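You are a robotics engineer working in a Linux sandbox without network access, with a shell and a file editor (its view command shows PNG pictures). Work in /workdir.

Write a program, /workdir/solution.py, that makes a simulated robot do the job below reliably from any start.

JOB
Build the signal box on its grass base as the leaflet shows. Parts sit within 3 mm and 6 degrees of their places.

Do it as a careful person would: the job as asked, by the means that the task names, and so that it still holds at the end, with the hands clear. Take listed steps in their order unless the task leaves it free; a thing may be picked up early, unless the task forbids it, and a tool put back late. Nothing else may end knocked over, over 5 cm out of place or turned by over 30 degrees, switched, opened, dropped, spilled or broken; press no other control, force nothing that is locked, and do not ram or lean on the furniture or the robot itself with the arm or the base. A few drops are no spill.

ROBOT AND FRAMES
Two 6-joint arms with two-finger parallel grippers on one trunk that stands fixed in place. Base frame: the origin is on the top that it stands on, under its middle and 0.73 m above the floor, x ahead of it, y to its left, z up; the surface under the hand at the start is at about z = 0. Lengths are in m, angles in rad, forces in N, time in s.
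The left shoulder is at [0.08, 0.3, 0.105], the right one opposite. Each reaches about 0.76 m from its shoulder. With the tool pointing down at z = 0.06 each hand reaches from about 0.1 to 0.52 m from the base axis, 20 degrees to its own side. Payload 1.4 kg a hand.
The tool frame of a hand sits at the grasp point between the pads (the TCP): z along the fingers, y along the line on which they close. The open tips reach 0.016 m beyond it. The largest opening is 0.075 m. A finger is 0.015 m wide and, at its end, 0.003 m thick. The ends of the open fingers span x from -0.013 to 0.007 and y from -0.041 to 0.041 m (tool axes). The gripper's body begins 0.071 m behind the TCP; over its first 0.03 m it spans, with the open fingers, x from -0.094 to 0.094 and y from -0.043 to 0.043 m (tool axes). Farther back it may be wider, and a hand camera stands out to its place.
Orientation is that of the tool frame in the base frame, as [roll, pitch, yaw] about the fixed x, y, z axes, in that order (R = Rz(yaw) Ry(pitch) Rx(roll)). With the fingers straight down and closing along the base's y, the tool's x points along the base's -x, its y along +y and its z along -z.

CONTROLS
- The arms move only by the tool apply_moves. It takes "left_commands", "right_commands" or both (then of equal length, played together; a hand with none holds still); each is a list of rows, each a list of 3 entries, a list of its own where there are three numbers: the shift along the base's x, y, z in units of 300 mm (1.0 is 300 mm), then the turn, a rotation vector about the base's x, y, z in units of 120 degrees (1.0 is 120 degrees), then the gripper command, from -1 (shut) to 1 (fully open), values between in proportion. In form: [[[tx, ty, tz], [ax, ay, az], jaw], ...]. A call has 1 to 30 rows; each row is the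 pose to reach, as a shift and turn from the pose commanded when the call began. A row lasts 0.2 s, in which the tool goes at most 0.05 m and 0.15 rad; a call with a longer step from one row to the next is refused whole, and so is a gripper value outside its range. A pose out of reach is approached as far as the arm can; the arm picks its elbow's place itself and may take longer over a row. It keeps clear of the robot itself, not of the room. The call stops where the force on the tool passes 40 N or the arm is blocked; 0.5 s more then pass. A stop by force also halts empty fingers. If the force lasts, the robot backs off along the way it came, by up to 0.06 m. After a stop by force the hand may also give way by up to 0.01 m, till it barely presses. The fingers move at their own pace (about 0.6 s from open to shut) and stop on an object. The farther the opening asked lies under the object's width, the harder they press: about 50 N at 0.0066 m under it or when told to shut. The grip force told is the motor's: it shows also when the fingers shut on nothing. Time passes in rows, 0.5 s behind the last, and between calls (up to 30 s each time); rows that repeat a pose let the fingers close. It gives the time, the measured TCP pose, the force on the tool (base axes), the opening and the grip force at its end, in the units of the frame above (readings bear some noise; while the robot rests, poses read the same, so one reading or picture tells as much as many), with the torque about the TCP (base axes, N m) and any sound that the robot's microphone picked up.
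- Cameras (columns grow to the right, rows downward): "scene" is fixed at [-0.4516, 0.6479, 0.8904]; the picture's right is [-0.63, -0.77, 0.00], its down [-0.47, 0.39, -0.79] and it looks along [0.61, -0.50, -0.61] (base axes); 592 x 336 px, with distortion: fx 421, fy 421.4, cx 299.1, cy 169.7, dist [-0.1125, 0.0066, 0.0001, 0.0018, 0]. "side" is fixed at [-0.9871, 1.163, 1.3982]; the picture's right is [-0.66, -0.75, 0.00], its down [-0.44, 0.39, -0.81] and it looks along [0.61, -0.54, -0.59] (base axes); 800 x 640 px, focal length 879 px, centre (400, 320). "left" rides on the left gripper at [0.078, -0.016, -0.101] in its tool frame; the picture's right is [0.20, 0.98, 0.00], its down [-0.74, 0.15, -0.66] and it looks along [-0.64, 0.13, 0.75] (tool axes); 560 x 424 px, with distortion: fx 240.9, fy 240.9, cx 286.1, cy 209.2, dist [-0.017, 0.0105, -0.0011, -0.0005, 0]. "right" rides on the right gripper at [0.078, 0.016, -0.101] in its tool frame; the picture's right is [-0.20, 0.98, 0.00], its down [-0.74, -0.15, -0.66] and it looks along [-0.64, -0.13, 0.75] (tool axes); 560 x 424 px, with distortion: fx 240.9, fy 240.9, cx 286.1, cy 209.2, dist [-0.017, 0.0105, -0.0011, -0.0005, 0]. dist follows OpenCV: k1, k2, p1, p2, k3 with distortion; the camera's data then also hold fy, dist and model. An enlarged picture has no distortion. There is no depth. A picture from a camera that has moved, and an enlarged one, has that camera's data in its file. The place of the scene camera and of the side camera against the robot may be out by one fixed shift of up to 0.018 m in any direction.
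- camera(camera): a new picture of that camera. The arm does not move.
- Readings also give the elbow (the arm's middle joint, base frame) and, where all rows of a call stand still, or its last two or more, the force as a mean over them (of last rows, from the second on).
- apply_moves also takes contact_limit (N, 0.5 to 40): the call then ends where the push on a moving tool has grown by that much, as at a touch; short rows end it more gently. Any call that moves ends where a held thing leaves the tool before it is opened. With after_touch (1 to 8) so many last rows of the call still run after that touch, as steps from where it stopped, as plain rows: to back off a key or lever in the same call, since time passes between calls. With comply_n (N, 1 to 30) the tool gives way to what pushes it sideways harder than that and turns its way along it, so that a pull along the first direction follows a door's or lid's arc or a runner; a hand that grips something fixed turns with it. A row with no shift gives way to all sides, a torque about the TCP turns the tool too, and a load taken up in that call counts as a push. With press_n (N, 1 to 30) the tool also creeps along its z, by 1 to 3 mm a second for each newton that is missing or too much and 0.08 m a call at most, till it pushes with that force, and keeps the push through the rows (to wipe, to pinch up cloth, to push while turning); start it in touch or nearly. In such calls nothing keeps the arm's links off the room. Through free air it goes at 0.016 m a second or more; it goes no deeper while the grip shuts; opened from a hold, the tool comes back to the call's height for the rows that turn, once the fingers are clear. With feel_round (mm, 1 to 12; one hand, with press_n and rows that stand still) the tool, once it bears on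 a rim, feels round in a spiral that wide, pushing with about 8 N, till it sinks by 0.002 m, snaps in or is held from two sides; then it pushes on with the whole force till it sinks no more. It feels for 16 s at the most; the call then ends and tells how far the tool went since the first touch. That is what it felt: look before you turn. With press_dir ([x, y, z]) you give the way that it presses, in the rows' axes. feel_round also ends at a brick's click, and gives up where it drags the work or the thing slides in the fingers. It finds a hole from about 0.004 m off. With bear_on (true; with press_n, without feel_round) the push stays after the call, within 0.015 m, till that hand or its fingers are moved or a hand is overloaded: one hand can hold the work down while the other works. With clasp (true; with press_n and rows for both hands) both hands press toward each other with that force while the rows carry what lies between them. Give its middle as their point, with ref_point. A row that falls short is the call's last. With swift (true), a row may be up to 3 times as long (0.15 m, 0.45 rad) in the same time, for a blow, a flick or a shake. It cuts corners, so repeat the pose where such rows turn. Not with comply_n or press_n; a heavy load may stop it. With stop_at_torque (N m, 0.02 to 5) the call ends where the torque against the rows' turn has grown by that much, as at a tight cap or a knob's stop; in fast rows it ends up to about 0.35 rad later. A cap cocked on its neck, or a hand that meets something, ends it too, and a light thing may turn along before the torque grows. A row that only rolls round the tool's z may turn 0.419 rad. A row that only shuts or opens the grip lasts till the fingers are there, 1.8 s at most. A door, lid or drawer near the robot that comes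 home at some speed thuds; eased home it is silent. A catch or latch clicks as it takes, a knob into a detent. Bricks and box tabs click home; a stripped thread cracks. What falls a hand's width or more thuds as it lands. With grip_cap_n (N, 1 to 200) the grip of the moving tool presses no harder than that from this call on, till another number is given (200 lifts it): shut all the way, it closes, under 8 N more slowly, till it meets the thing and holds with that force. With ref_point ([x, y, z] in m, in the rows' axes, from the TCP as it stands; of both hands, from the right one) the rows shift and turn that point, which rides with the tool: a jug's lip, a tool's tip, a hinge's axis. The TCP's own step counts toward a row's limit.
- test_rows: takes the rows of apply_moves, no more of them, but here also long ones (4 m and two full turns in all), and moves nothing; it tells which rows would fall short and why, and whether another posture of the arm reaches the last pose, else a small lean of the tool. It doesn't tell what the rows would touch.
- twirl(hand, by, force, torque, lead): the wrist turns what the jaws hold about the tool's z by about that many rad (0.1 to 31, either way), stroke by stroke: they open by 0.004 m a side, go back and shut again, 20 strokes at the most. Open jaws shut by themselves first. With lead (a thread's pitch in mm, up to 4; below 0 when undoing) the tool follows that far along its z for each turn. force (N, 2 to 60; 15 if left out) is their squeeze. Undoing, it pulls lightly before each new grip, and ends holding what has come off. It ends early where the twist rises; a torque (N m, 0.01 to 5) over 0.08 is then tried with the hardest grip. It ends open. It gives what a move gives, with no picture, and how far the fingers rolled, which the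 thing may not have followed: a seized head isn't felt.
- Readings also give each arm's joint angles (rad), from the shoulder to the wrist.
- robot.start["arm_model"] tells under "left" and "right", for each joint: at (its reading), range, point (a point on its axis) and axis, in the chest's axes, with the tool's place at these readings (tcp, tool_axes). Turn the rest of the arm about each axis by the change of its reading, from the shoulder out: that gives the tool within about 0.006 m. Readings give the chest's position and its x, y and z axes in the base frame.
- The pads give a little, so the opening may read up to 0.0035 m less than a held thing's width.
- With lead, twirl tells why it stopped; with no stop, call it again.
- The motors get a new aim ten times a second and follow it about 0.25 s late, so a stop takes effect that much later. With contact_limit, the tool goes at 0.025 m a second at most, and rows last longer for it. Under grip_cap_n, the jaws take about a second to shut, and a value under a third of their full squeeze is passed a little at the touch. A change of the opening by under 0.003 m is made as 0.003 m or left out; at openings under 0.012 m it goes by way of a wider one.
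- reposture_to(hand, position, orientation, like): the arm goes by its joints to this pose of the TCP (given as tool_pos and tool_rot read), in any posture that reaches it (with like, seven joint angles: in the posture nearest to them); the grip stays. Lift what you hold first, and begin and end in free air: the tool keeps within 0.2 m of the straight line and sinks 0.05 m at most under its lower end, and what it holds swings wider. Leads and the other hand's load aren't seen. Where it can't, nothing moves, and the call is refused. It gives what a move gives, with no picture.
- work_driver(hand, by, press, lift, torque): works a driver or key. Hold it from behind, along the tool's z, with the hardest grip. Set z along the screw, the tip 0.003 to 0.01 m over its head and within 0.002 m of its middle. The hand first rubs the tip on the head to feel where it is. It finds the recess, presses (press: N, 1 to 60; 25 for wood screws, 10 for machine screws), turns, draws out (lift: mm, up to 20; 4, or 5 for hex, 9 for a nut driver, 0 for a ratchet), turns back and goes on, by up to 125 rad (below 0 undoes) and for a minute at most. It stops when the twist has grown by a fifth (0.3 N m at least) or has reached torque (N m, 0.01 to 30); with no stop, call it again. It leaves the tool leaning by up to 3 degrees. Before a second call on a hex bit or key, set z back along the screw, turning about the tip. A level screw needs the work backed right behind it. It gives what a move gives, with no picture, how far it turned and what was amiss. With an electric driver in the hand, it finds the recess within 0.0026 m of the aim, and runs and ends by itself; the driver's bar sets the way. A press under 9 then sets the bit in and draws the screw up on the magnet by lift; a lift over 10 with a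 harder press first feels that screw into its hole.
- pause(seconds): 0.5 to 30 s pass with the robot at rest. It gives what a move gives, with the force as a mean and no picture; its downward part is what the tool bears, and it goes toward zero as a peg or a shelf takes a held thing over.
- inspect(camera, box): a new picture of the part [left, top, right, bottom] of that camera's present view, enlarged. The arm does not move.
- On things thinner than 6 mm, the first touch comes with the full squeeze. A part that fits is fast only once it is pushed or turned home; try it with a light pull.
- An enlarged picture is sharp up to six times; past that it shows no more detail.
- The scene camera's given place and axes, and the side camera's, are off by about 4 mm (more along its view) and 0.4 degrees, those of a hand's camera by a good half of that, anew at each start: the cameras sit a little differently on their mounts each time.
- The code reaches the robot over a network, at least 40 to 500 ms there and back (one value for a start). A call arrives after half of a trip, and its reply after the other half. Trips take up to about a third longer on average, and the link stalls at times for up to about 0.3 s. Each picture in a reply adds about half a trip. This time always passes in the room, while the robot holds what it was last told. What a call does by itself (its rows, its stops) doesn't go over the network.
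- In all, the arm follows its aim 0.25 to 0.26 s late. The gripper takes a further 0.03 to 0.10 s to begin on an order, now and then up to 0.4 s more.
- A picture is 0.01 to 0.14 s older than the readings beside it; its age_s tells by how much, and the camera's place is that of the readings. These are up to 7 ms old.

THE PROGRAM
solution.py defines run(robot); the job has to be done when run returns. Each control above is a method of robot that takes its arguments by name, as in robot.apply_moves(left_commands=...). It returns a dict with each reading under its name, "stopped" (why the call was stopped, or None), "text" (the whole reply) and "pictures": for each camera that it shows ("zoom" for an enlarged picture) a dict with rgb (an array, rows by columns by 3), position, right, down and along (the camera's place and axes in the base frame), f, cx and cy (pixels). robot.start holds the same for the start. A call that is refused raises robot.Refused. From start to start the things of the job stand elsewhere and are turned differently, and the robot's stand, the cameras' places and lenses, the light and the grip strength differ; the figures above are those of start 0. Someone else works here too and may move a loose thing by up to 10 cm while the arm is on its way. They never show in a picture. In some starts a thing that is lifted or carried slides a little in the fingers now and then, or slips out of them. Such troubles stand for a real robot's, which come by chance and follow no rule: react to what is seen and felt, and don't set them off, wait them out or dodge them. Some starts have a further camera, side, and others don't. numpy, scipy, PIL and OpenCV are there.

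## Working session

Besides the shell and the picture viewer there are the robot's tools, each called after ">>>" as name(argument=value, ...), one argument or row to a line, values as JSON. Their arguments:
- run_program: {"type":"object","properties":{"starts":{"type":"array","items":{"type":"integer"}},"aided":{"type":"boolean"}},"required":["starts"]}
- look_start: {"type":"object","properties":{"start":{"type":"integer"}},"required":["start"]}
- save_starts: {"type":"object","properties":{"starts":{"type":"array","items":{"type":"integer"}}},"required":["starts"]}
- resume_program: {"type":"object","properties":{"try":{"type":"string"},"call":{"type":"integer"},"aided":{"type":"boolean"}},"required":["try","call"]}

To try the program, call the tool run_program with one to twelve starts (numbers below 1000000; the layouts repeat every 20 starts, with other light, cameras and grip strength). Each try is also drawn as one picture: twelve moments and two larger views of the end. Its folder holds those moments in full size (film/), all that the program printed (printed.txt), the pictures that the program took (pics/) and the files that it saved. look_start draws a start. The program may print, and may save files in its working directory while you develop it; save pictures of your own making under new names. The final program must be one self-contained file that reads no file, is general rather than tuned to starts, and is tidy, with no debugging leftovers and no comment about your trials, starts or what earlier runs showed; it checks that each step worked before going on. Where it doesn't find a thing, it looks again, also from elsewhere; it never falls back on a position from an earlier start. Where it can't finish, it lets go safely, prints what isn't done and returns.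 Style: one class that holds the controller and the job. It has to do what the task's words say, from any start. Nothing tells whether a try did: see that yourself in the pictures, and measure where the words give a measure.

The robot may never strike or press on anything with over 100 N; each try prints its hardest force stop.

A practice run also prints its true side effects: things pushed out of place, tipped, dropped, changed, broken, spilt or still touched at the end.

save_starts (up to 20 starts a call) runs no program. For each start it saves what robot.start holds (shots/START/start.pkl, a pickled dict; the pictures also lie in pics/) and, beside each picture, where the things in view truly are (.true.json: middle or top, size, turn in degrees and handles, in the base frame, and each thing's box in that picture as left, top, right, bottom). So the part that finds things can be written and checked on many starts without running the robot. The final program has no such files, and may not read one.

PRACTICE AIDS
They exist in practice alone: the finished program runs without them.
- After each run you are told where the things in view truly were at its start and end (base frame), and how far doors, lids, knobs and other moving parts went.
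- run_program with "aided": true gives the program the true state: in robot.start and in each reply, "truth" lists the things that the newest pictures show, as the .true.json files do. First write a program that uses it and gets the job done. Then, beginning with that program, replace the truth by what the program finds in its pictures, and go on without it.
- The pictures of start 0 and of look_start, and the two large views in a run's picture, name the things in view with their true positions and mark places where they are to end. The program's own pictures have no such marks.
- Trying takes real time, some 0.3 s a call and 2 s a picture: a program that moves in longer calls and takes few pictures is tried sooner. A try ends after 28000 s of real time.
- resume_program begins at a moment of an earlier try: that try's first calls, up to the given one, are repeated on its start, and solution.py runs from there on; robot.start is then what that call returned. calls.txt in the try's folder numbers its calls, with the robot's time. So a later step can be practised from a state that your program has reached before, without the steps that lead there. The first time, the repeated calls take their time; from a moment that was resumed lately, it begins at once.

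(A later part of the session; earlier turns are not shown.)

```bash
cd /workdir; cat src/c_parts.py; cat src/d_vis.py; cut -c1-160 src/b_col.py | head -30
```

```text
# ---------------------------------------------------------------- the kit (mm; origin under the middle of each part)

def both(half):
    return -half, half


def corner_boxes(xs, ys, zs, paint, top=None):
    return [box(a * np.array(xs), b * np.array(ys), zs, paint, top) for a in (1, -1) for b in (1, -1)]


def pinch(middle, axis, width, cost=0.0):
    """Two faces that the pads can take, around a point of the part."""
    return SimpleNamespace(middle=np.array(middle) * MM, axis=np.array(axis, float), width=width * MM, cost=cost)


def pinches_round(heights, width, count):
    return [pinch((0, 0, z), (np.cos(a), np.sin(a), 0), width) for z in heights for a in np.arange(count) * np.pi / count]


def part(pieces, solid=None, pinches=(), place=None, entry=0, turns=1, lies=()):
    """A part's looks and, where simpler, its solid; its place on the base and the height above it at which it
    enters; in how many turns about its upright it is the same; and the sides that it can fall on."""
    thing = model(pieces)
    thing.solid, thing.pinches, thing.place, thing.entry = body(solid or pieces), pinches, place, entry * MM
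    thing.turns = pose(turn=np.outer(np.arange(turns), (0, 0, 2 * np.pi / turns)))
    thing.round = turns > 4
    thing.rests = pose(turn=np.array([(0, 0, 0), *lies]) * DEG)
    return thing


def wall(half, place, openings=()):
    slab = [box(both(half), both(2.5), (0, 54), "brick", "red")]
    trim = [decal for x, w, z0, z1, paint in openings for decal in (
        box((x - w, x + w), both(2.6), (z0, z1), "cream"),
        box((x - w + 1.5, x + w - 1.5), both(2.7), (z0 + 1.5 * (z0 > 0), z1 - 3.4), paint))]
    faces = [pinch((x, 0, z), (0, 1, 0), 5, abs(x) / 20) for x in (-12, 0, 12) for z in (36, 44)]
    return part(slab + trim, slab, faces, place, entry=54, turns=2, lies=[(90, 0, 0)])


def make_kit():
    X, Y = (1, 0, 0), (0, 1, 0)
    sides = [(90, 0, 0), (-90, 0, 0)]
    kit = {}

    slab = [box(both(102), both(66), (0, 16.2), "earth", "grass")]
    posts = [p for xs, ys, z in (((52.5, 62.4), (28.4, 38.3), 70), ((48.5, 52.5), (24.4, 28.4), 69.2),
                                 ((58.4, 62.4), (24.4, 28.4), 69.2), ((48.5, 52.5), (34.3, 38.3), 69.2))
             for p in corner_boxes(xs, ys, (16, z), "brick", "red")]
    kit["base"] = part(slab + posts + [box(both(62.4), both(38.3), (15, 16.3), "stone")]
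                       + kerb(79.7, -9, 11.7, 43.8, 4, (16, 19.8), "stone") + ring(-82.6, -22.2, (10.8, 13.7), (16, 21), "stone"),
                       slab + corner_boxes((48.5, 62.4), (24.4, 38.3), (16, 70), "brick")
                       + [box((64, 95.5), (-57, 39), (16, 20), "stone"), box((-96, -69), (-36, -8.5), (16, 21), "stone")])

    barrel = [lathe([(9.7, 0), (9.7, 26)], "barrel")]
    kit["butt"] = part(barrel + [lathe([(9.9, z), (9.9, z + 2)], "black") for z in (5, 19)], barrel,
                       pinches_round((13, 17), 19.4, 12), at(-82.6, -22.2, 16), entry=5, turns=24, lies=sides[:1])

    parapet = [piece([(x, y, z) for x in (6, 11) for y, z in ((-43, 0), (43, 0), (43, 78), (15, 78), (-43, 21))], "brick", "stone")]
    steps = [box((-11, 6), (-43 + 6.4 * i, -43 + 6.4 * (i + 1) if i < 9 else 43), (0, 6.2 * (i + 1)), "brick", "stone") for i in range(10)]
    flight = [piece([(x, y, z) for x in (-11, 6) for y, z in ((-43, 0), (43, 0), (43, 62), (14.6, 62), (-43, 6.2))], "brick")]
    kit["stairs"] = part(parapet + steps, parapet + flight,
                         [pinch((0, y, z), X, 22) for y, z in ((8, 38), (16, 46), (24, 46))] + [pinch((8.5, y, 70), X, 5, 1) for y in (20, 28)],
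                         at(79.7, -9, 16), entry=5, lies=[(0, 90, 0), (0, -90, 0), (-90, 0, 0)])

    kit["short wall"] = wall(27.5, at(55.45, 0, 16, 90))
    kit["long wall"] = wall(51.5, at(0, 31.35, 16))
    kit["door wall"] = wall(27.5, at(-55.45, 0, 16, 90), [(0, 10.6, 0, 41.4, "green")])
    kit["window wall"] = wall(51.5, at(0, -31.35, 16), [(x, 8.6, 16.3, 41.3, "black") for x in (-28, 0, 28)])

    deck = [box(both(47), both(23), (0, 5), "board"), box(both(62), both(38), (5, 8.8), "board"),
            box(both(56), both(33), (8.8, 12.8), "board"), box((-19, 11), (8, 22), (12.8, 33), "desk")]
    kit["floor"] = part(deck + kerb(-8, -17, 28.4, 7.4, 3.2, (12.8, 15.8), "slate") + ring(36, 14.1, (8.6, 11.6), (12.8, 16.5), "slate"),
                        deck + [box((-40, 24), (-28, -6), (12, 16), "slate"), box((24.5, 47.5), (2.5, 25.5), (12, 17), "slate")],
                        [pinch((-4, 15, 26), Y, 14), pinch((-4, 15, 26), X, 30, 0.5)], at(0, 0, 65), entry=5)

    kit["stove"] = part([lathe([(7.5, 0), (7.5, 18.2), (5.6, 21.8)], "black"), lathe([(2.4, 21.8), (2.4, 33)], "black", 12)], None,
                        pinches_round((12,), 15, 12), at(36, 14.1, 78), entry=4, turns=24, lies=sides[:1])

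    frame_ = [box(both(28), both(7), (0, 11), "black")]
    levers = [box((8 * i - 25.5, 8 * i - 22.5), both(1.5), (11, 23.7), paint)
              for i, paint in enumerate(("yellow", "red", "blue", "cream", "blue", "red", "yellow"))]
    kit["levers"] = part(frame_ + levers, frame_ + [box(both(25.5), both(1.5), (11, 30), "black")],
                         [pinch((0, 0, 9), Y, 14)], at(-8, -17, 78), entry=4, turns=2, lies=sides[:1])

    bars = [box((x - 1, x + 1), (s * 36.2, s * 37.8), (15, 39), "green") for x in np.arange(-2, 3) * 19.4 for s in (1, -1)]
    kit["cabin"] = part(kerb(0, 0, 58, 34, 4, (0, 15), "cream") + kerb(0, 0, 58, 34, 4, (39, 44), "cream") + bars
                        + corner_boxes((57.9, 62.2), (33.9, 38.2), (0, 44.1), "green") + corner_boxes((60.2, 61.8), (10, 12), (15, 39), "green")
                        + [box((61, 62.3), (13, 33.4), (2, 39), "green")], kerb(0, 0, 58, 34, 4, (0, 44), "cream"),
                        [pinch((x, s * 36, 38), Y, 4, abs(x) / 20) for s in (1, -1) for x in (-15, 0, 15)]
                        + [pinch((s * 60, 0, 38), X, 4, 1.5) for s in (1, -1)], at(0, 0, 74), entry=4, lies=sides)

    hip = piece([(x, y, z) for a, b, z in ((68, 44, 7.2), (46, 10.2, 26.1)) for x in both(a) for y in both(b)], "slate")
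    kit["roof"] = part([box(both(57), both(33), (0, 4), "cream"), box(both(68), both(44), (4, 7.2), "cream"), hip,
                        box(both(18), both(7), (26, 38.2), "cream")] + kerb(36, 0, 7.5, 7.5, 3.2, (25, 31), "slate"), None,
                       [pinch((0, 0, 33), Y, 14)], at(0, 0, 114), entry=4)

    kit["chimney"] = part([box(both(7), both(7), (0, 28.5), "brick", "red"), lathe([(4.4, 28.5), (3.8, 38)], "clay", 12)], None,
                          pinches_round((15, 21), 14, 2), at(36, 0, 140), entry=6, turns=4, lies=sides[:1])
    return kit


def make_board():
    return part([box(both(155), both(125), (0, 8), "board"), box((148, 155), both(125), (8, 26), "wood", "board")])


# ---------------------------------------------------------------- pictures

def paint_table():
    """For each cell of the colour grid, how strongly it speaks for each paint (clipped log odds)."""
    cells = np.stack(np.indices(GRID_SIZE), -1).reshape(-1, 3).astype("f4") * GRID_STEP + GRID_START
    density = np.zeros((len(cells), len(PAINT)), "f4")
    for paint, share, (red, green, light), (red_slope, green_slope, coupling), deviations in COLOURS:
        d_light = cells[:, 2] - light
        d_red = cells[:, 0] - red - red_slope * d_light
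        d_green = cells[:, 1] - green - green_slope * d_light - coupling * d_red
        square = ((np.c_[d_red, d_green, d_light] / deviations) ** 2).sum(1)
        density[:, PAINT[paint]] += share * (1 + square / 8) ** -5.5 / np.prod(deviations)
    usual = 0.3 * density[:, PAINT["wood"]] + 0.7 * density.mean(1) + 0.02
    return np.log(np.minimum(0.08 + density / usual[:, None], 5))


def prepare(picture):
    """A picture without distortion, with its pixels sorted into the colour grid."""
    rgb, f = picture["rgb"], picture["f"]
    centre = np.array([picture["cx"], picture["cy"]]) - 0.5
    if picture.get("dist") is not None:
        lens, ideal = (np.array([[f, 0, centre[0]], [0, fy, centre[1]], [0, 0, 1]]) for fy in (picture.get("fy", f), f))
        maps = cv2.initUndistortRectifyMap(lens, np.array(picture["dist"], float), None, ideal, rgb.shape[1::-1], cv2.CV_32FC1)
        rgb = cv2.remap(rgb, *maps, cv2.INTER_CUBIC, borderMode=cv2.BORDER_REPLICATE)
    image = cv2.GaussianBlur(rgb.astype("f4"), (0, 0), 0.6)
    r, g, b = np.log(image + 8).transpose(2, 0, 1)
    cell = np.rint((np.dstack([r - g, g - b, (r + g + b) / 3]) - GRID_START) / GRID_STEP).astype(int)
    return SimpleNamespace(image=image, f=f, centre=centre, size=np.array(rgb.shape[1::-1]),
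                           cells=np.ravel_multi_index(tuple(cell.transpose(2, 0, 1)), GRID_SIZE, "clip").astype("i4"),
                           told=frame(picture["position"], picture["right"], picture["down"], picture["along"]))


def pixels(view, points):
    return points[..., :2] / np.maximum(points[..., 2:], MM) * view.f + view.centre


def within(view, px, border=0):
    return (px[..., 0] > border) & (px[..., 1] > border) & (px[..., 0] < view.size[0] - 1 - border) & (px[..., 1] < view.size[1] - 1 - border)


def pixel_index(view, px):
    column, row = (np.clip(px[..., i] + 0.5, 0, view.size[i] - 1).astype("i4") for i in (0, 1))
    return row * view.size[0] + column


def odds(view, px, paints):
    return view.table.ravel()[view.cells.ravel()[pixel_index(view, px)] * len(PAINT) + paints]


def flow(view, T, points):
    """How the pixels of a thing's points move with its twist: one 2 x 6 matrix a point."""
    seen = carry(T, points)
    depth = np.maximum(seen[:, 2], 10 * MM)[:, None, None]
    shift = (T[:2, :3] - seen[:, :2, None] / depth * T[2, :3]) * view.f / depth
    return np.concatenate([shift, np.cross(points[:, None], shift)], 2)


def outline(view, scene, taps, most):
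    """Visible edge points of the scene's first thing, with the paints due at pixel offsets across each edge."""
    shape, T = scene[0]
    edge = shape.edge
    seen, turned = carry(T, edge.points), edge.directions @ T[:3, :3].T
    facing = np.einsum("ijk,ik->ij", edge.sides @ T[:3, :3].T, seen) < 0
    depth, px = np.maximum(seen[:, 2:], MM), pixels(view, seen)
    along = turned[:, :2] - seen[:, :2] / depth * turned[:, 2:]
    length = norm(along) * edge.step * view.f / depth[:, 0]
    shown = np.where(edge.smooth, facing[:, 0] != facing[:, 1], facing.any(1)) & (seen[:, 2] > 0.02) & within(view, px, 5)
    i = np.flatnonzero(shown & (norm(along) > 0.15) & (edge.phase < length / max(2.5, length[shown].sum() / most)))
    i = i[cast(scene, (px[i] - view.centre) / view.f)[0] > seen[i, 2] - 0.4 * MM]
    along = along[i] / norm(along[i])[:, None]
    across = np.c_[-along[:, 1], along[:, 0]]
    offsets = np.r_[-np.array(taps[::-1]), taps]
    spots = px[i, None] + across[:, None] * offsets[:, None]
    depth, index, paint, normal = (a.reshape((len(i), len(offsets)) + a.shape[1:])
                                   for a in cast(scene, (spots.reshape(-1, 2) - view.centre) / view.f))
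    a, b = len(taps) - 1, len(taps)
    contrast = paint[:, a] != paint[:, b]
    broken = ((normal[:, a] * normal[:, b]).sum(1) < 0.8) | (np.abs(np.minimum(depth[:, a], 9) - np.minimum(depth[:, b], 9)) > 3 * MM)
    good = (contrast | broken) & ((index[:, a] == 0) | (index[:, b] == 0)) & (paint != PAINT["robot"]).all(1)
    return SimpleNamespace(points=edge.points[i][good], px=px[i][good], along=along[good], across=across[good],
                           spots=spots[good], paints=paint[good], contrast=contrast[good])


def coarse_step(view, scene, offset, prior, reach, rng):
    """The twist that lays the thing's paints best on the picture, by a random search that narrows."""
    edge = outline(view, scene, [1.3, max(3, reach / 5), max(5, reach / 2)], 350)
    if len(edge.px) < 8:
        return np.zeros(6)
    J = flow(view, scene[0][1], edge.points)
    stiffness = inv(prior)
    scatter = np.linalg.cholesky(inv(stiffness + np.einsum("iak,ial->kl", J, J) / len(J) / (reach / 2) ** 2))
    taps = rng.permutation(edge.paints.size)[:420]
    spots, paints = edge.spots.reshape(-1, 2)[taps].astype("f4"), edge.paints.ravel()[taps].astype("i4")
    J = J[taps // 6].reshape(-1, 6).astype("f4")
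    best = np.zeros((1, 6))
    for scale, count in ((1, 700), (0.4, 250), (0.2, 250), (0.1, 200)):
        twists = np.r_[best, best[rng.integers(len(best), size=count)] + scale * rng.normal(size=(count, 6)) @ scatter.T]
        moved = spots + (twists.astype("f4") @ J.T).reshape(len(twists), -1, 2)
        score = 150 * odds(view, moved, paints).mean(1) - 0.5 * (((twists + offset) @ stiffness) * (twists + offset)).sum(1)
        best = twists[np.argsort(-score)[:8]]
    return best[0]


def fine_step(view, scene, offset, prior, reach):
    """One robust least-squares step onto the picture's edges, with its information and the share that fits."""
    edge = outline(view, scene, [1.3, 3], 1100)
    if len(edge.px) < 8:
        return None
    steps = np.arange(-reach - 1.5, reach + 1.6, 0.5)
    lines = edge.px[:, None] + edge.across[:, None] * steps[:, None]
    profile = sum(cv2.remap(view.image, (lines + edge.along[:, None] * s).astype("f4"), None, cv2.INTER_LINEAR,
                            borderMode=cv2.BORDER_REPLICATE) for s in (-1.5, 0, 1.5)) / 3
    slope, steps = norm(profile[:, 4:] - profile[:, :-4]), steps[3:-3]
    before, peak, after = slope[:, :-2], slope[:, 1:-1], slope[:, 2:]
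    spots = edge.spots[:, None] + (edge.across[:, None] * steps[:, None])[:, :, None]
    due, swapped = (odds(view, spots, paints[:, None]).mean(2) for paints in (edge.paints, edge.paints[:, ::-1]))
    merit = (peak >= np.maximum(before, after)) * peak / (peak + 30) / (1 + np.exp(-2 * due)) / (1 + np.exp(2 * (swapped - due)))
    pick = np.arange(len(merit)), (merit * np.exp(-(steps / reach) ** 2)).argmax(1)
    bend = np.minimum(before[pick] - 2 * peak[pick] + after[pick], -1e-6)
    miss = steps[pick[1]] + np.clip(0.25 * (before[pick] - after[pick]) / bend, -0.25, 0.25)
    J = np.einsum("ia,iak->ik", edge.across, flow(view, scene[0][1], edge.points))
    stiffness, twist = inv(prior), np.zeros(6)
    for width in np.geomspace(reach, max(1, reach / 3), 6):
        weight = merit[pick] / (1 + ((miss - J @ twist) / width) ** 2) ** 2
        information, pull = J.T @ (weight[:, None] * J), J.T @ (weight * miss)
        twist = np.linalg.solve(information + stiffness, pull - stiffness @ offset)
    fits = (np.abs(miss - J @ twist) < 1.3) & (merit[pick] > 0.15)
    return SimpleNamespace(twist=twist, information=information, pull=pull - information @ twist, edge=edge, fits=fits,
                           miss=miss - J @ twist, merit=merit[pick], count=int(edge.contrast.sum()),
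                           quality=(fits & edge.contrast).sum() / (edge.contrast.sum() + 4))


def align(view, scene, prior, rng):
    """Fits the scene's first thing to the picture, starting at its pose there, which has the given covariance."""
    shape, start = scene[0]
    J = flow(view, start, shape.box)
    reach = min(2.5 * np.sqrt(np.median(np.einsum("iak,kl,ial->i", J, prior, J))), 200)
    T, fit = start, None
    while reach > 4:
        T = T @ nudge(coarse_step(view, [(shape, T)] + scene[1:], twist_of(inv(start) @ T), prior, reach, rng))
        reach /= 2.5
    for reach in (4, 3, 2):
        fit = fine_step(view, [(shape, T)] + scene[1:], twist_of(inv(start) @ T), prior, reach)
        if fit is None:
            return None
        T = fit.pose = T @ nudge(fit.twist)
    return fit


# ---------------------------------------------------------------- paints

# A colour is (log red/green, log green/blue, mean log level). Each row is one cluster of a paint: its share,
# its middle, how the first two drift with the level and the second with the first, and the three deviations.
COLOURS = (
    ("wood", 0.20, (0.17, 0.37, 4.60), (-0.16, -0.31, 1.25), (0.131, 0.124, 0.57)),
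    ("wood", 0.80, (0.20, 0.37, 4.94), (-0.12, -0.12, 0.76), (0.048, 0.050, 0.26)),
    ("board", 0.06, (0.29, 0.49, 4.33), (-0.16, -0.29, 1.74), (0.084, 0.083, 0.50)),
    ("board", 0.94, (0.15, 0.35, 5.15), (-0.14, -0.18, 0.80), (0.050, 0.053, 0.23)),
    ("grass", 1.00, (-0.21, 0.77, 4.51), (0.07, -0.10, -0.03), (0.049, 0.056, 0.29)),
    ("green", 0.29, (-0.43, 0.83, 2.98), (0.11, 0.17, -0.25), (0.207, 0.118, 0.27)),
    ("green", 0.71, (-0.33, 0.74, 3.77), (0.41, -0.34, 0.04), (0.273, 0.099, 0.49)),
    ("brick", 0.18, (0.86, 0.30, 2.81), (0.80, 0.44, 0.17), (0.239, 0.096, 0.36)),
    ("brick", 0.36, (1.00, 0.60, 3.70), (-0.21, -0.12, 0.16), (0.101, 0.098, 0.35)),
    ("brick", 0.46, (0.53, 0.43, 4.10), (-0.23, -0.13, 0.38), (0.117, 0.087, 0.49)),
    ("red", 0.15, (1.75, 0.31, 3.41), (-0.68, 0.16, 0.05), (0.296, 0.152, 0.37)),
    ("red", 0.85, (0.83, 0.45, 4.57), (-0.28, -0.13, 0.27), (0.072, 0.045, 0.27)),
    ("stone", 0.12, (0.08, 0.19, 4.53), (0.00, -0.04, 0.47), (0.042, 0.048, 0.33)),
    ("stone", 0.88, (0.03, 0.10, 5.17), (-0.01, -0.05, 0.29), (0.036, 0.038, 0.22)),
    ("cream", 0.38, (0.18, 0.39, 4.65), (-0.02, -0.09, 1.34), (0.078, 0.082, 0.32)),
    ("cream", 0.62, (0.05, 0.15, 5.30), (-0.12, -0.30, 1.19), (0.043, 0.064, 0.25)),
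    ("slate", 0.05, (0.16, 0.21, 3.03), (-0.17, -0.10, 1.08), (0.108, 0.109, 0.31)),
    ("slate", 0.95, (-0.04, -0.05, 4.40), (0.00, -0.01, 0.58), (0.041, 0.045, 0.31)),
    ("black", 0.55, (0.26, 0.37, 3.16), (-0.04, 0.19, 0.85), (0.076, 0.112, 0.45)),
    ("black", 0.45, (0.04, 0.09, 3.78), (0.03, 0.06, 1.34), (0.082, 0.088, 0.43)),
    ("earth", 1.00, (0.48, 0.50, 3.03), (0.02, 0.42, 0.43), (0.087, 0.104, 0.37)),
    ("desk", 0.40, (0.72, 0.73, 3.23), (-0.27, 0.35, -0.49), (0.067, 0.119, 0.29)),
    ("desk", 0.60, (0.37, 0.26, 4.53), (-0.07, -0.07, 0.71), (0.055, 0.046, 0.21)),
    ("barrel", 0.32, (0.67, 0.71, 3.24), (-0.13, 0.51, 0.28), (0.074, 0.126, 0.34)),
```

```bash
cd /workdir; tail -9 src/b_col.py; cat dev/dv.py; cat dev/shp.py; cat dev/base0.py; cat dev/feas.py
```

```text
    ("barrel", 0.68, (0.35, 0.38, 4.59), (-0.15, -0.27, 1.43), (0.067, 0.066, 0.29)),
    ("clay", 1.00, (0.57, 0.75, 4.40), (-0.27, -0.24, 0.72), (0.082, 0.082, 0.50)),
    ("yellow", 1.00, (0.34, 1.80, 4.21), (-0.18, -0.65, 1.99), (0.060, 0.421, 0.36)),
    ("blue", 1.00, (-0.42, -0.61, 3.80), (0.25, 0.30, 0.65), (0.206, 0.084, 0.48)),
    ("robot", 1.00, (0.19, 0.34, 4.18), (-0.04, -0.01, 1.22), (0.082, 0.084, 0.82)),
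)
PAINT = {name: i for i, name in enumerate(dict.fromkeys(row[0] for row in COLOURS))}
GRID_START, GRID_STEP, GRID_SIZE = np.float32([-1.2, -1.2, 2.1]), np.float32([0.03, 0.04, 0.09]), (98, 82, 40)

import pickle,sys,os,json,time,glob
for f in('a_math','b_col','b_geo','d_vis'): exec(compile(open(f'/workdir/src/{f}.py').read(),f,'exec'))
exec(open('/workdir/dev/shp.py').read())
np.set_printoptions(precision=2,suppress=True,linewidth=200)
NAMES={'signal box base':'base','brick staircase':'stairs','window wall':'window','long plain wall':'long','door wall':'door','short plain wall':'short','cabin floor':'floor','lever frame':'levers','iron stove':'stove','glazed cabin':'cabin','slate roof':'roof','brick chimney':'chimney','water butt':'butt','signal box roof board':'rboard','signal box wall board':'wboard'}
def true_pose(t):
    T=pose(turn=(0,0,t['yaw']*DEG))@pose(turn=(0,t['tilt']*DEG,0)); T[:3,3]=np.array(t['centre'])-T[:3,2]*t['size'][2]/2; return T
def truth(ts): return {NAMES[t['name']]:true_pose(t) for t in ts if t['name'] in NAMES}
def load(run): return pickle.load(open(f'/workdir/runs/{run}/log.pkl','rb'))
def allviews(runs):
    for run in runs:
        last=None; tr={}
        for d in load(run)['log']:
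            if 'time' in d: last=d
            tr=dict(tr); tr.update(truth(d.get('truth',[])))
            if 'pic' in d: yield run,d,last,tr
def toolof(r,h):
    T=pose(r[h+'_tool_pos']); T[:3,:3]=Rotation.from_euler('xyz',r[h+'_tool_rot']).as_matrix(); return T
TABLE=paint_table()
def prep(p): v=prepare(p); v.table=TABLE; return v
def draw(v,fit,size=(560,420),pad=14):
    px=fit.edge.px; lo=np.maximum(px.min(0)-pad,0); hi=np.minimum(px.max(0)+pad,v.size); sc=min(np.array(size)/(hi-lo))
    A=np.array([[sc,0,-lo[0]*sc],[0,sc,-lo[1]*sc]]); im=cv2.warpAffine(v.image,A,size,flags=cv2.INTER_CUBIC).clip(0,255).astype('u1')
    for p,ok in zip((px-lo)*sc,fit.fits): cv2.circle(im,tuple(np.rint(p).astype(int).tolist()),1,(0,255,255) if ok else (255,0,255),-1)
    return im
def sheet(ims,cols,name='a'):
    ims=list(ims); ims+=[np.zeros_like(ims[0])]*(-len(ims)%cols)
    cv2.imwrite(f'/workdir/pics/{name}.png',np.vstack([np.hstack(ims[i:i+cols]) for i in range(0,len(ims),cols)])[...,::-1])
def rectify(v,T,o,ax,ay,w,h,sc,grid=5):
    a=(np.arange(int(w*sc))+.5)/sc-w/2; b=h/2-(np.arange(int(h*sc))+.5)/sc; o=np.array(o,float)
    im=cv2.remap(v.image,pixels(v,carry(T,(o+a[None,:,None]*np.eye(3)[ax]+b[:,None,None]*np.eye(3)[ay])/1000)).astype('f4'),None,cv2.INTER_CUBIC).clip(0,255).astype('u1')
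    for t in range(-200,200,grid):
        u=int((t-o[ax]+w/2)*sc); uu=int((h/2-t+o[ay])*sc)
        if t%(2*grid)==0: cv2.putText(im,str(t),(u-8,12),0,.35,(0,0,255)); cv2.putText(im,str(t),(2,uu+3),0,.35,(0,0,255))
        for t2 in range(-200,200,grid):
            y=int((h/2-t2+o[ay])*sc)
            if 0<=y<im.shape[0] and 0<=u<im.shape[1]: im[y:y+1,u:u+1]=(0,255,255)
    return im
G=dict(bz=16.4,cx=62.5,cy=38.4,px0=52.5,px1=62.4,py0=28.4,py1=38.3,pz=70.3,lip=4.1,lipw=4.1,lipz=69.3,kx=79.7,ky=-9.1,ka=11.6,kb=43.9,kw=4.1,kz=19.8,rx=-82.6,ry=-22.2,r0=10.8,r1=13.7,rz=21.2,
 fz0=5,fz1=8.7,fz2=12.7,fa=55.8,fb=33.4,dx=11.0,dy0=8.1,dy1=22.1,dx0=-18.9,lx=-8.0,ly=-17.0,la=28.3,lb=7.3,lw=3.3,lz=15.7,sx=36.0,sy=14.2,s0=8.6,s1=11.6,sz=16.5,
 oz0=4.1,oz1=7.3,oz2=26.2,ox=45.9,oy=10.2,vx=18.1,vy=7.1,vz=37.8,qx=36.0,qa=7.4,qw=3.3,qz=30.9,
 st=5.1,sy1=15.0,sz1=62.0,sz0=21.1,sh=6.2,sl=14.6,
 ct=3.9,cb=14.9,cr=39.1,dy_0=13.0,dy_1=33.4, lh=11.0,lv=23.7,lvw=1.5,lp=8.0, stz=18.2,stz2=21.6,str=5.6,stp=2.4, chz=28.7,cp0=4.4,cp1=3.7, br=9.9,h0=4.9,h1=6.9,
 mw=1.0,m0=36.2,m1=37.8,mx=19.4,my=11.0,dx_0=62.0,dz_0=2.0,wt=3.4,dt=3.5,wx=28.0,ww=8.6,wz0=16.3,wz1=41.3,dw=10.6,dz=41.4,rw=7)
def build(n,g=G):
    g=SimpleNamespace(**g); pm=lambda a:(-a,a); S=(1,-1)
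    if n=='base':
        s=[box(pm(102),pm(66),(0,g.bz),'earth','grass'),box(pm(g.cx),pm(g.cy),(g.bz-1,g.bz+.1),'stone')]
        for a in S:
            for b in S:
                for xs,ys,z in(((g.px0,g.px1),(g.py0,g.py1),g.pz),((g.px0-g.lip,g.px0),(g.py0-g.lip,g.py0),g.lipz),((g.px1-g.lipw,g.px1),(g.py0-g.lip,g.py0),g.lipz),((g.px0-g.lip,g.px0),(g.py1-g.lipw,g.py1),g.lipz)):
                    s.append(box(a*np.array(xs),b*np.array(ys),(g.bz,z),'brick','red'))
        return s+kerb(g.kx,g.ky,g.ka,g.kb,g.kw,(g.bz,g.kz),'stone')+ring(g.rx,g.ry,(g.r0,g.r1),(g.bz,g.rz),'stone')
    if n=='floor':
        return [box(pm(51),pm(27),(0,g.fz0),'board'),box(pm(62),pm(38),(g.fz0,g.fz1),'board'),box(pm(g.fa),pm(g.fb),(g.fz1,g.fz2),'board'),box((g.dx0,g.dx),(g.dy0,g.dy1),(g.fz2,33),'desk')]+kerb(g.lx,g.ly,g.la,g.lb,g.lw,(g.fz2,g.lz),'slate')+ring(g.sx,g.sy,(g.s0,g.s1),(g.fz2,g.sz),'slate')
    if n=='roof':
        return [box(pm(57),pm(33),(0,g.oz0),'cream'),box(pm(68),pm(44),(g.oz0,g.oz1),'cream'),piece([(x,y,g.oz1) for x in pm(68) for y in pm(44)]+[(x,y,g.oz2) for x in pm(g.ox) for y in pm(g.oy)],'slate'),box(pm(g.vx),pm(g.vy),(20,g.vz),'cream')]+kerb(g.qx,0,g.qa,g.qa,g.qw,(18,g.qz),'slate')
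    if n=='stairs':
        s=[piece([(x,y,z) for x in(11-g.st,11) for y,z in((-43,0),(43,0),(43,78),(g.sy1,78),(-43,g.sz0))],'brick','stone')]
        return s+[box((-11,11-g.st),(-43+(g.sl+43)*i/9,43 if i==9 else -43+(g.sl+43)*(i+1)/9),(0,g.sh+(g.sz1-g.sh)*i/9),'brick','stone') for i in range(10)]
    if n=='cabin':
        t=g.ct; s=kerb(0,0,62-t,38-t,t,(0,g.cb),'cream')+kerb(0,0,62-t,38-t,t,(g.cr,44),'cream')
        s+=[box((a*(62-t-.2),a*62.2),(b*(38-t-.2),b*38.2),(0,44.1),'green') for a in S for b in S]
        s+=[box((x-g.mw,x+g.mw),(b*g.m0,b*g.m1),(g.cb,g.cr),'green') for b in S for x in np.arange(-2,3)*g.mx]
        s+=[box((a*(g.m0+24),a*(g.m1+24)),(y-g.mw,y+g.mw),(g.cb,g.cr),'green') for a in S for y in pm(g.my)]
        return s+[box((g.dx_0,62.3),(g.dy_0,g.dy_1),(g.dz_0,g.cr),'green')]
    if n in('window','long','door','short'):
        a=51.5 if n in('window','long') else 27.5; s=[box(pm(a),pm(2.5),(0,54),'brick','red')]
        if n=='window':
            for x in(-g.wx,0,g.wx): s+=[box((x-g.ww,x+g.ww),pm(2.6),(g.wz0,g.wz1),'cream'),box((x-g.ww+1.5,x+g.ww-1.5),pm(2.7),(g.wz0+1.5,g.wz1-g.wt),'black')]
        if n=='door': s+=[box(pm(g.dw),pm(2.6),(0,g.dz),'cream'),box(pm(g.dw-1.5),pm(2.7),(0,g.dz-g.dt),'green')]
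        return s
    if n=='levers':
        return [box(pm(28),pm(7),(0,g.lh),'black')]+[box((g.lp*(i-3)-g.lvw,g.lp*(i-3)+g.lvw),pm(g.lvw),(g.lh,g.lv),c) for i,c in enumerate(['yellow','red','blue','cream','blue','red','yellow'])]
    if n=='stove': return [lathe([(7.5,0),(7.5,g.stz),(g.str,g.stz2)],'black'),lathe([(g.stp,g.stz2),(g.stp,33)],'black',12)]
    if n=='chimney': return [box(pm(7),pm(7),(0,g.chz),'brick','red'),lathe([(g.cp0,g.chz),(g.cp1,38)],'clay',12)]
    if n=='butt': return [lathe([(g.br,0),(g.br,26)],'barrel')]+[lathe([(g.br+.1,a),(g.br+.1,b)],'black') for a,b in((g.h0,g.h1),(26-g.h1,26-g.h0))]
    if n in('wboard','rboard'): return [box(pm(125),pm(155),(0,8),'board'),box(pm(125),(155-g.rw,155),(8,26),'wood','board')]
FINGER=[(-9,16,2.5),(6.5,16,2.5),(8,-12,7),(-33,-12,5),(8,-35,14.5),(-56,-38,10),(8,-76,31),(-94,-60,16),(-94,-76,31)]
def handm(op,m=1):
    return body([piece([(x+m*np.sign(x+5),s*(op/2+y),z+m) for x,z,t in FINGER for y in(-m,t+m)],'robot') for s in(1,-1)]+[box((-94,9),(-op/2-33,op/2+33),(-115,-62),'robot'),box((-94,9),(-56,56),(-115,-66),'robot')])
import pickle, time
class B:
    def __init__(s,robot):
        s.r=robot; s.last=dict(robot.start); s.arm={h:Arm(robot.start,h) for h in('left','right')}
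        s.cmd={h:s.read(h) for h in s.arm}; s.jaw={h:1. for h in s.arm}; s.log=[]; s.n=0
    def read(s,h): return pose(rpy(s.last[h+'_tool_rot']),s.last[h+'_tool_pos'])
    def q(s,h): return np.array(s.last[h+'_joint angles'])[J]
    def rec(s,kind,r,**k):
        s.n+=1
        d={a:b for a,b in r.items() if a not in('pictures',)}
        d.update(kind=kind,n=s.n,cmd={h:s.cmd[h].copy() for h in s.cmd},**k); s.log.append(d)
    def rows(s,h,Ts,jaw=None,**k):
        if jaw is not None: s.jaw[h]=jaw
        for i in range(0,len(Ts),30):
            C=s.cmd[h]
            rows=[[((T[:3,3]-C[:3,3])/0.3).tolist(),(rvec(T[:3,:3]@C[:3,:3].T)/np.radians(120)).tolist(),s.jaw[h]] for T in Ts[i:i+30]]
            r=s.r.apply_moves(**{h+'_commands':rows},**k); s.last.update(r); s.cmd[h]=Ts[i:i+30][-1].copy()
            s.rec('move',r,h=h)
            if r['stopped']: print('STOP',r['stopped']); s.cmd[h]=s.read(h); return r
            for a in r:
                if 'reach' in a: print(a,r[a])
        return r
    def line(s,h,T,step=0.03,hold=1,**k):
        C=s.cmd[h]; v=rvec(T[:3,:3]@C[:3,:3].T); d=T[:3,3]-C[:3,3]
        n=int(max(np.linalg.norm(d)/step,np.linalg.norm(v)/0.13))+1
        return s.rows(h,[pose(rodr(v*i/n)@C[:3,:3],C[:3,3]+d*i/n) for i in range(1,n+1)]+[T]*hold,**k)
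    def joint(s,h,T,**k):
        a=s.arm[h]; q0=a.ik(s.cmd[h],s.q(h)); q1=a.ik(T)
        if a.margin(q1)<0: print('unreachable',T[:3,3],q1); return None
        n=int(np.abs(q1-q0).sum()/0.08)+1
        return s.rows(h,[a.fk(q0+(q1-q0)*i/n) for i in range(1,n+1)]+[T],**k)
    def err(s,h,T=None):
        T=s.cmd[h] if T is None else T
        M=s.read(h); return np.r_[(M[:3,3]-T[:3,3])*1000,np.degrees(rvec(M[:3,:3]@T[:3,:3].T))]
    def cam(s,c,box=None):
        r=s.r.camera(camera=c) if box is None else s.r.inspect(camera=c,box=[int(b) for b in box])
        s.last.update(r); p=list(r['pictures'].values())[0]
        s.rec('pic',r,cam=c,box=box,pic=p); return p
    def save(s): pickle.dump(dict(log=s.log,start=s.r.start),open('log.pkl','wb'))
    def tool(s,h,p,yaw=0,tilt=0,side=0):
        b=s.arm[h].pt[0]; az=np.arctan2(p[1]-b[1],p[0]-b[0])
        return pose(rodr([0,0,az])@rodr([0,-np.radians(tilt),0])@rodr([np.radians(side),0,0])@rodr([0,0,np.radians(yaw)])@DOWN,p)
    def zoom_at(s,c,p,X,z=3):
        d=np.array(X)-p['position']; u=p['cx']+p['f']*(d@p['right'])/(d@p['along']); v=p['cy']+p['f']*(d@p['down'])/(d@p['along'])
        H,W=p['rgb'].shape[:2]; w,hh=W/z,H/z
        l=np.clip(u-w/2,0,W-w); t=np.clip(v-hh/2,0,H-hh)
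        return s.cam(c,[l,t,l+w,t+hh])
np.set_printoptions(precision=2,suppress=True,linewidth=200)
from pfit import *
import glob
def ik(T,sy):
    x,z,p=T[...,:3,0],T[...,:3,2],T[...,:3,3]
    W=p-.1663*z-.044*x-[.06,sy*.3,.1052]; az=np.arctan2(W[...,1],W[...,0]); c,s=np.cos(az),np.sin(az)
    zr=z[...,0]*c+z[...,1]*s; zn=z[...,1]*c-z[...,0]*s; pit=np.arctan2(zr,z[...,2])%(2*np.pi); q5=np.arcsin(np.clip(zn,-1,1))
    r=np.hypot(W[...,0],W[...,1])-.02-.074*np.sin(pit); h=W[...,2]-.074*np.cos(pit); L1,L2=.264,.2522
    cc=(r*r+h*h-L1*L1-L2*L2)/(2*L1*L2); e=np.arccos(np.clip(cc,-1,1)); q2=np.arctan2(r,h)-np.arctan2(L2*np.sin(e),L1+L2*np.cos(e)); q3=e+.2402; q4=pit-q2-q3
    x0=np.stack([np.cos(pit)*c,np.cos(pit)*s,-np.sin(pit)],-1); q6=np.arctan2((np.cross(x0,x)*z).sum(-1),(x0*x).sum(-1))
    return np.minimum.reduce([1.536-abs(q4),1.536-abs(q5),2.059-abs(q6),3.05-q3,2.06-q2,q2+1.53,(0.98-cc)*5])
def Z(a): return rodr([0,0,np.radians(a)])
def P(x,y,z,a=0): return pose(Z(a),np.array([x,y,z])/1000)
PL=dict(butt=P(-80.5,-20.5,16),stairs=P(77.7,-5.4,16),short=P(57,0,16,90),long=P(0,33,16),door=P(-57,0,16,90),window=P(0,-33,16),floor=P(0,0,66),stove=P(38,15,77),levers=P(-10,-16.5,77),cabin=P(0,0,74),roof=P(0,0,114),chimney=P(34,0,140))
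GR=dict(butt=[(0,0,26,a) for a in range(0,360,15)],stove=[(0,0,24,a) for a in range(0,360,15)],chimney=[(0,0,32,a) for a in range(0,360,90)],stairs=[(9,26,80,a) for a in(90,270)],floor=[(0,15,33,a) for a in(0,90,180,270)],roof=[(0,0,44,a) for a in(0,90,180,270)],levers=[(0,0,18,a) for a in(0,180)],cabin=[(0,b*36,46,a) for b in(1,-1) for a in(0,180)]+[(b*60,0,46,a) for b in(1,-1) for a in(90,270)])
for w in('short','long','door','window'): GR[w]=[(0,0,50,a) for a in(0,180)]
SY=dict(butt=range(0,360,15),stove=range(0,360,15),chimney=(0,90,180,270),levers=(0,180),short=(0,180),long=(0,180),door=(0,180),window=(0,180))
UP=dict(short=60,long=60,door=60,window=60,cabin=42,stairs=15,butt=15)
def up(T,h): T=T.copy(); T[...,2,3]+=h/1000; return T
def best(n,A,B,mx=45):
    out=[]
    tl=np.arange(-mx,mx+1,5); Gs=np.array([P(x,y,z-16,a)@pose(DOWN@rodr([0,np.radians(t),0])) for x,y,z,a in GR[n] for t in tl]); tt=np.tile(abs(tl),len(GR[n]))
    for sy in(1,-1):
        ok=np.minimum(ik(A@Gs,sy),ik(up(A@Gs,25),sy))>.04; o2=np.zeros_like(ok)
        for a in SY.get(n,(0,)):
            T=B@PL[n]@P(0,0,0,a)@Gs; o2|=np.minimum(ik(T,sy),ik(up(T,UP.get(n,15)),sy))>.04
        out.append(tt[ok&o2].min() if (ok&o2).any() else (-1 if o2.any() else -2))
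    return out
def layout(s):
    tr={}
    for f in glob.glob(f'../shots/{s}/pics/*.true.json'):
        j=json.load(open(f)); tr.update(truth(j if isinstance(j,list) else j['things']))
    return tr
def show(o): return ''.join('%3s'%('r' if x==-1 else '.' if x==-2 else x) for x in o)
if __name__=='__main__':
  print('   '+''.join('%7s'%n for n in PL))
  for s in range(20):
    tr=layout(s); B=tr['base']
    if len(sys.argv)>1: B=B.copy(); B[0,3]=float(sys.argv[1]); B[1,3]=np.clip(0,B[1,3]-.03,B[1,3]+.03)
    print('%2d '%s+'|'.join(show(best(n,pose(None,tr[n][:3,3]) if tr[n][2,2]<.9 else tr[n],B)) if n in tr else '   ?  ' for n in PL),B[:2,3].round(2))
```

```bash
cd /workdir; cat dev/kin.py | head -80; cat dev/cal1.py | head -90; cat lst.txt | head -45; ls runs/008_start100 runs/009_start8 shots/0
```

```text
import numpy as np, cv2
from scipy.spatial.transform import Rotation as Rot
def rodr(v):
    return cv2.Rodrigues(np.asarray(v,float).reshape(3,1))[0]
def rvec(R):
    return Rot.from_matrix(R).as_rotvec()
def pose(R=None,p=(0,0,0)):
    T=np.eye(4)
    if R is not None: T[:3,:3]=R
    T[:3,3]=p
    return T
def inv(T):
    return pose(T[:3,:3].T,-T[:3,:3].T@T[:3,3])
def rpy(r): return Rot.from_euler('xyz',r).as_matrix()
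DOWN=np.diag([-1.,1,-1])
J=[0,1,3,4,5,6]
class Arm:
    def __init__(s,start,h):
        m=start['arm_model'][h]; c=np.array(start['chest position'])
        s.at=np.array(m['at'])[J]; s.rng=np.array(m['range'])[J]
        s.pt=np.array(m['point'])[J]+c; ax=np.array(m['axis'])[J]; s.ax=ax/np.linalg.norm(ax,axis=1)[:,None]
        U,_,V=np.linalg.svd(np.array(m['tool_axes']).T)
        s.T0=pose(U@V,np.array(m['tcp'])+c)
    def fk(s,q,jac=False):
        T=np.eye(4); P=[];A=[]
        for i in range(6):
            P.append(T[:3,:3]@s.pt[i]+T[:3,3]);A.append(T[:3,:3]@s.ax[i])
            R=rodr(s.ax[i]*(q[i]-s.at[i])); T=T@pose(R,s.pt[i]-R@s.pt[i])
        T=T@s.T0
        if not jac: return T
        A=np.array(A);P=np.array(P)
        return T,np.r_[np.cross(A,T[:3,3]-P).T,A.T],P
    def ik(s,T,q0=None):
        if q0 is None:
            q0=s.at.copy(); d=T[:3,3]-s.pt[0]; q0[0]=np.arctan2(d[1],d[0])*s.ax[0,2]
        q=np.array(q0,float)
        for it in range(60):
            F,Jm,_=s.fk(q,True)
            e=np.r_[T[:3,3]-F[:3,3],0.2*rvec(T[:3,:3]@F[:3,:3].T)]
            if np.abs(e).max()<1e-5: return q
            Jm[3:]*=0.2
            d=Jm.T@np.linalg.solve(Jm@Jm.T+1e-5*np.eye(6),e)
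            q+=d/max(1,np.abs(d).max()/0.5)
        return None
    def margin(s,q):
        return -9 if q is None else np.minimum(q-s.rng[:,0],s.rng[:,1]-q).min()
from pfit import *
from scipy.optimize import least_squares
np.set_printoptions(precision=2,suppress=True,linewidth=200)
cf=pickle.load(open('cf1.pkl','rb'))+pickle.load(open('cf2.pkl','rb'))
def tw(d): return pose(rodr(d[3:]),d[:3])
for run in sorted({o['run'] for o in cf}):
    st=pickle.load(open(f'../runs/{run}/log.pkl','rb'))['start']
    for h in('left','right'):
        a=Arm(st,h); D=[o for o in cf if o['run']==run and o['cam']==h and o['q']>0.25]
        if len(D)<8: continue
        def res(x,mode):
            r=[]
            for o in D:
                F,Jm,P=a.fk(o['j'],True); dq=x[:6].copy()
                if mode>=1:
                    com=(F@[-.044,0,-.12,1])[:3]; tau=np.array([np.cross(com-P[i],[0,0,-1])@Jm[3:,i] for i in range(6)]); dq[1:5]+=x[12:16]*tau[1:5]
                T=a.fk(o['j']+dq)@inv(F)@o['T']@tw(x[6:12])
                if mode>=2: T=tw(x[16:22])@T
                E=inv(T)@o['C']; 
                r.append(np.r_[((E@[0,0,.2,1])[:3]-[0,0,.2])*1000,np.degrees(rvec(E[:3,:3]))*3])
            return np.r_[np.ravel(r),x[:6]/.04,x[6:9]/.002,x[9:12]/.005,x[12:16]/.1,x[16:19]/.01,x[19:]/.002]
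        for mode in(2,):
            s=least_squares(res,np.zeros(22),args=(mode,),loss='soft_l1'); r=s.fun[:-22].reshape(-1,6)
            print(run[4:],h[0],mode,'rms mm',np.sqrt((r[:,:3]**2).mean(0)),'deg',np.sqrt((r[:,3:]**2).mean(0))/3,'dq',np.degrees(s.x[:6]),'mount',s.x[6:9]*1000,np.degrees(s.x[9:12]), s.x[12:16],"base",s.x[16:19]*1000,np.degrees(s.x[19:]))
-- 0 [0.3997, 0.2963, 0.1301] [0.3993, -0.2973, 0.1305] {'scene': ((336, 592), [-0.45, 0.65, 0.89], 421.0), 'right': ((424, 560), [0.32, -0.28, 0.23], 240.9), 'left': ((424, 560), [0.32, 0.28, 0.23], 240.9), 'side': ((640, 800), [-0.99, 1.16, 1.4], 879.2)}
   brick chimney            [0.428, -0.366, 0.027] [0.014, 0.014, 0.038] 160.0 0 [0.008, 0.046] 
   brick staircase          [0.407, -0.414, 0.047] [0.022, 0.086, 0.078] -88.0 0 [0.008, 0.086] 
   cabin floor              [0.262, 0.277, 0.025] [0.124, 0.076, 0.033] -87.0 0 [0.008, 0.041] 
   door wall                [0.414, 0.193, 0.035] [0.055, 0.005, 0.054] 0.0 0 [0.008, 0.062] 
   glazed cabin             [0.399, -0.263, 0.03] [0.124, 0.076, 0.044] -26.0 0 [0.008, 0.052] 
   iron stove               [0.327, 0.345, 0.025] [0.015, 0.015, 0.033] -27.0 0 [0.008, 0.041] 
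   lever frame              [0.312, 0.157, 0.023] [0.056, 0.014, 0.03] -96.0 0 [0.008, 0.038] 
   long plain wall          [0.442, 0.287, 0.035] [0.103, 0.005, 0.054] -90.0 0 [0.008, 0.062] 
   short plain wall         [0.414, 0.143, 0.035] [0.055, 0.005, 0.054] 0.0 0 [0.008, 0.062] 
   signal box base          [0.298, -0.044, 0.035] [0.204, 0.132, 0.07] -161.0 0 [0.0, 0.07] 
   signal box leaflet       [0.628, -0.07, 0.133] [0.42, 0.193, 0.265] -89.0 0 [0.0, 0.265] 
   signal box roof board    [0.333, -0.328, 0.013] [0.25, 0.31, 0.026] -88.0 0 [0.0, 0.026] 
   signal box wall board    [0.334, 0.235, 0.013] [0.25, 0.31, 0.026] -90.0 0 [0.0, 0.026] 
   slate roof               [0.242, -0.288, 0.028] [0.136, 0.088, 0.04] -171.0 0 [0.008, 0.048] 
   water butt               [0.271, -0.443, 0.021] [0.019, 0.019, 0.026] 151.0 0 [0.008, 0.034] 
   window wall              [0.389, 0.287, 0.035] [0.103, 0.005, 0.054] -90.0 0 [0.008, 0.062] 
-- 1 [0.1789, 0.529, 0.1336] [0.3993, -0.2961, 0.1332] {'scene': ((336, 592), [0.56, 0.79, 0.72], 375.2), 'right': ((424, 560), [0.32, -0.28, 0.23], 240.9), 'left': ((424, 560), [0.1, 0.51, 0.23], 240.9), 'side': ((640, 800), [-0.02, 0.02, 1.07], 693.4)}
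   brick chimney            [0.45, -0.269, 0.019] [0.014, 0.014, 0.038] 180.0 0 [0.0, 0.038] 
   brick staircase          [0.354, -0.253, 0.047] [0.022, 0.086, 0.078] -90.0 0 [0.008, 0.086] 
   cabin floor              [0.212, 0.427, 0.025] [0.124, 0.076, 0.033] -87.0 0 [0.008, 0.041] 
   door wall                [0.364, 0.343, 0.035] [0.055, 0.005, 0.054] 0.0 0 [0.008, 0.062] 
   glazed cabin             [0.346, -0.106, 0.03] [0.124, 0.076, 0.044] 141.0 0 [0.008, 0.052] 
   green plug               [0.214, 0.854, 0.007] [0.014, 0.014, 0.046] -90.0 90 [0.0, 0.014] 
   lever frame              [0.262, 0.307, 0.023] [0.056, 0.014, 0.03] -96.0 0 [0.008, 0.038] 
   long plain wall          [0.392, 0.437, 0.035] [0.103, 0.005, 0.054] -90.0 0 [0.008, 0.062] 
   short plain wall         [0.364, 0.293, 0.035] [0.055, 0.005, 0.054] 0.0 0 [0.008, 0.062] 
   signal box base          [0.282, 0.075, 0.035] [0.204, 0.132, 0.07] -5.0 0 [0.0, 0.07] 
   signal box roof board    [0.284, -0.165, 0.013] [0.25, 0.31, 0.026] -90.0 0 [0.0, 0.026] 
   signal box wall board    [0.284, 0.385, 0.013] [0.25, 0.31, 0.026] -90.0 0 [0.0, 0.026] 
   slate roof               [0.202, -0.089, 0.028] [0.136, 0.088, 0.04] 90.0 0 [0.008, 0.048] 
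   water butt               [0.138, -0.195, 0.021] [0.019, 0.019, 0.026] 64.0 0 [0.008, 0.034] 
   window wall              [0.339, 0.437, 0.035] [0.103, 0.005, 0.054] -90.0 0 [0.008, 0.062] 
   yellow plug              [0.298, 0.848, 0.007] [0.014, 0.014, 0.046] -90.0 90 [0.0, 0.014] 
-- 2 [0.3993, 0.2966, 0.13] [0.3992, -0.2976, 0.1309] {'scene': ((336, 592), [0.09, 0.58, 0.77], 346.4), 'right': ((424, 560), [0.32, -0.28, 0.23], 240.9), 'left': ((424, 560), [0.32, 0.28, 0.23], 240.9), 'side': ((640, 800), [-0.59, 1.06, 1.01], 879.2)}
   brick chimney            [0.435, -0.325, 0.027] [0.014, 0.014, 0.038] -118.0 0 [0.008, 0.046] 
   brick staircase          [0.407, -0.415, 0.047] [0.022, 0.086, 0.078] -90.0 0 [0.008, 0.086] 
   cabin floor              [0.262, 0.277, 0.025] [0.124, 0.076, 0.033] -87.0 0 [0.008, 0.041] 
   door wall                [0.414, 0.193, 0.035] [0.055, 0.005, 0.054] 0.0 0 [0.008, 0.062] 
   glazed cabin             [0.415, -0.246, 0.03] [0.124, 0.076, 0.044] 167.0 0 [0.008, 0.052] 
   lever frame              [0.312, 0.157, 0.023] [0.056, 0.014, 0.03] -96.0 0 [0.008, 0.038] 
   long plain wall          [0.442, 0.287, 0.035] [0.103, 0.005, 0.054] -90.0 0 [0.008, 0.062] 
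   short plain wall         [0.414, 0.143, 0.035] [0.055, 0.005, 0.054] 0.0 0 [0.008, 0.062] 
   signal box base          [0.341, -0.046, 0.035] [0.204, 0.132, 0.07] -158.0 0 [0.0, 0.07] 
   signal box leaflet       [0.618, -0.015, 0.133] [0.42, 0.193, 0.265] -90.0 0 [0.0, 0.265] 
runs/008_start100:
calls.txt
film
film.png
log.pkl
pics
printed.txt
solution.py

runs/009_start8:
calls.txt
film
film.png
log.pkl
pics
printed.txt
solution.py

shots/0:
pics
start.pkl
```

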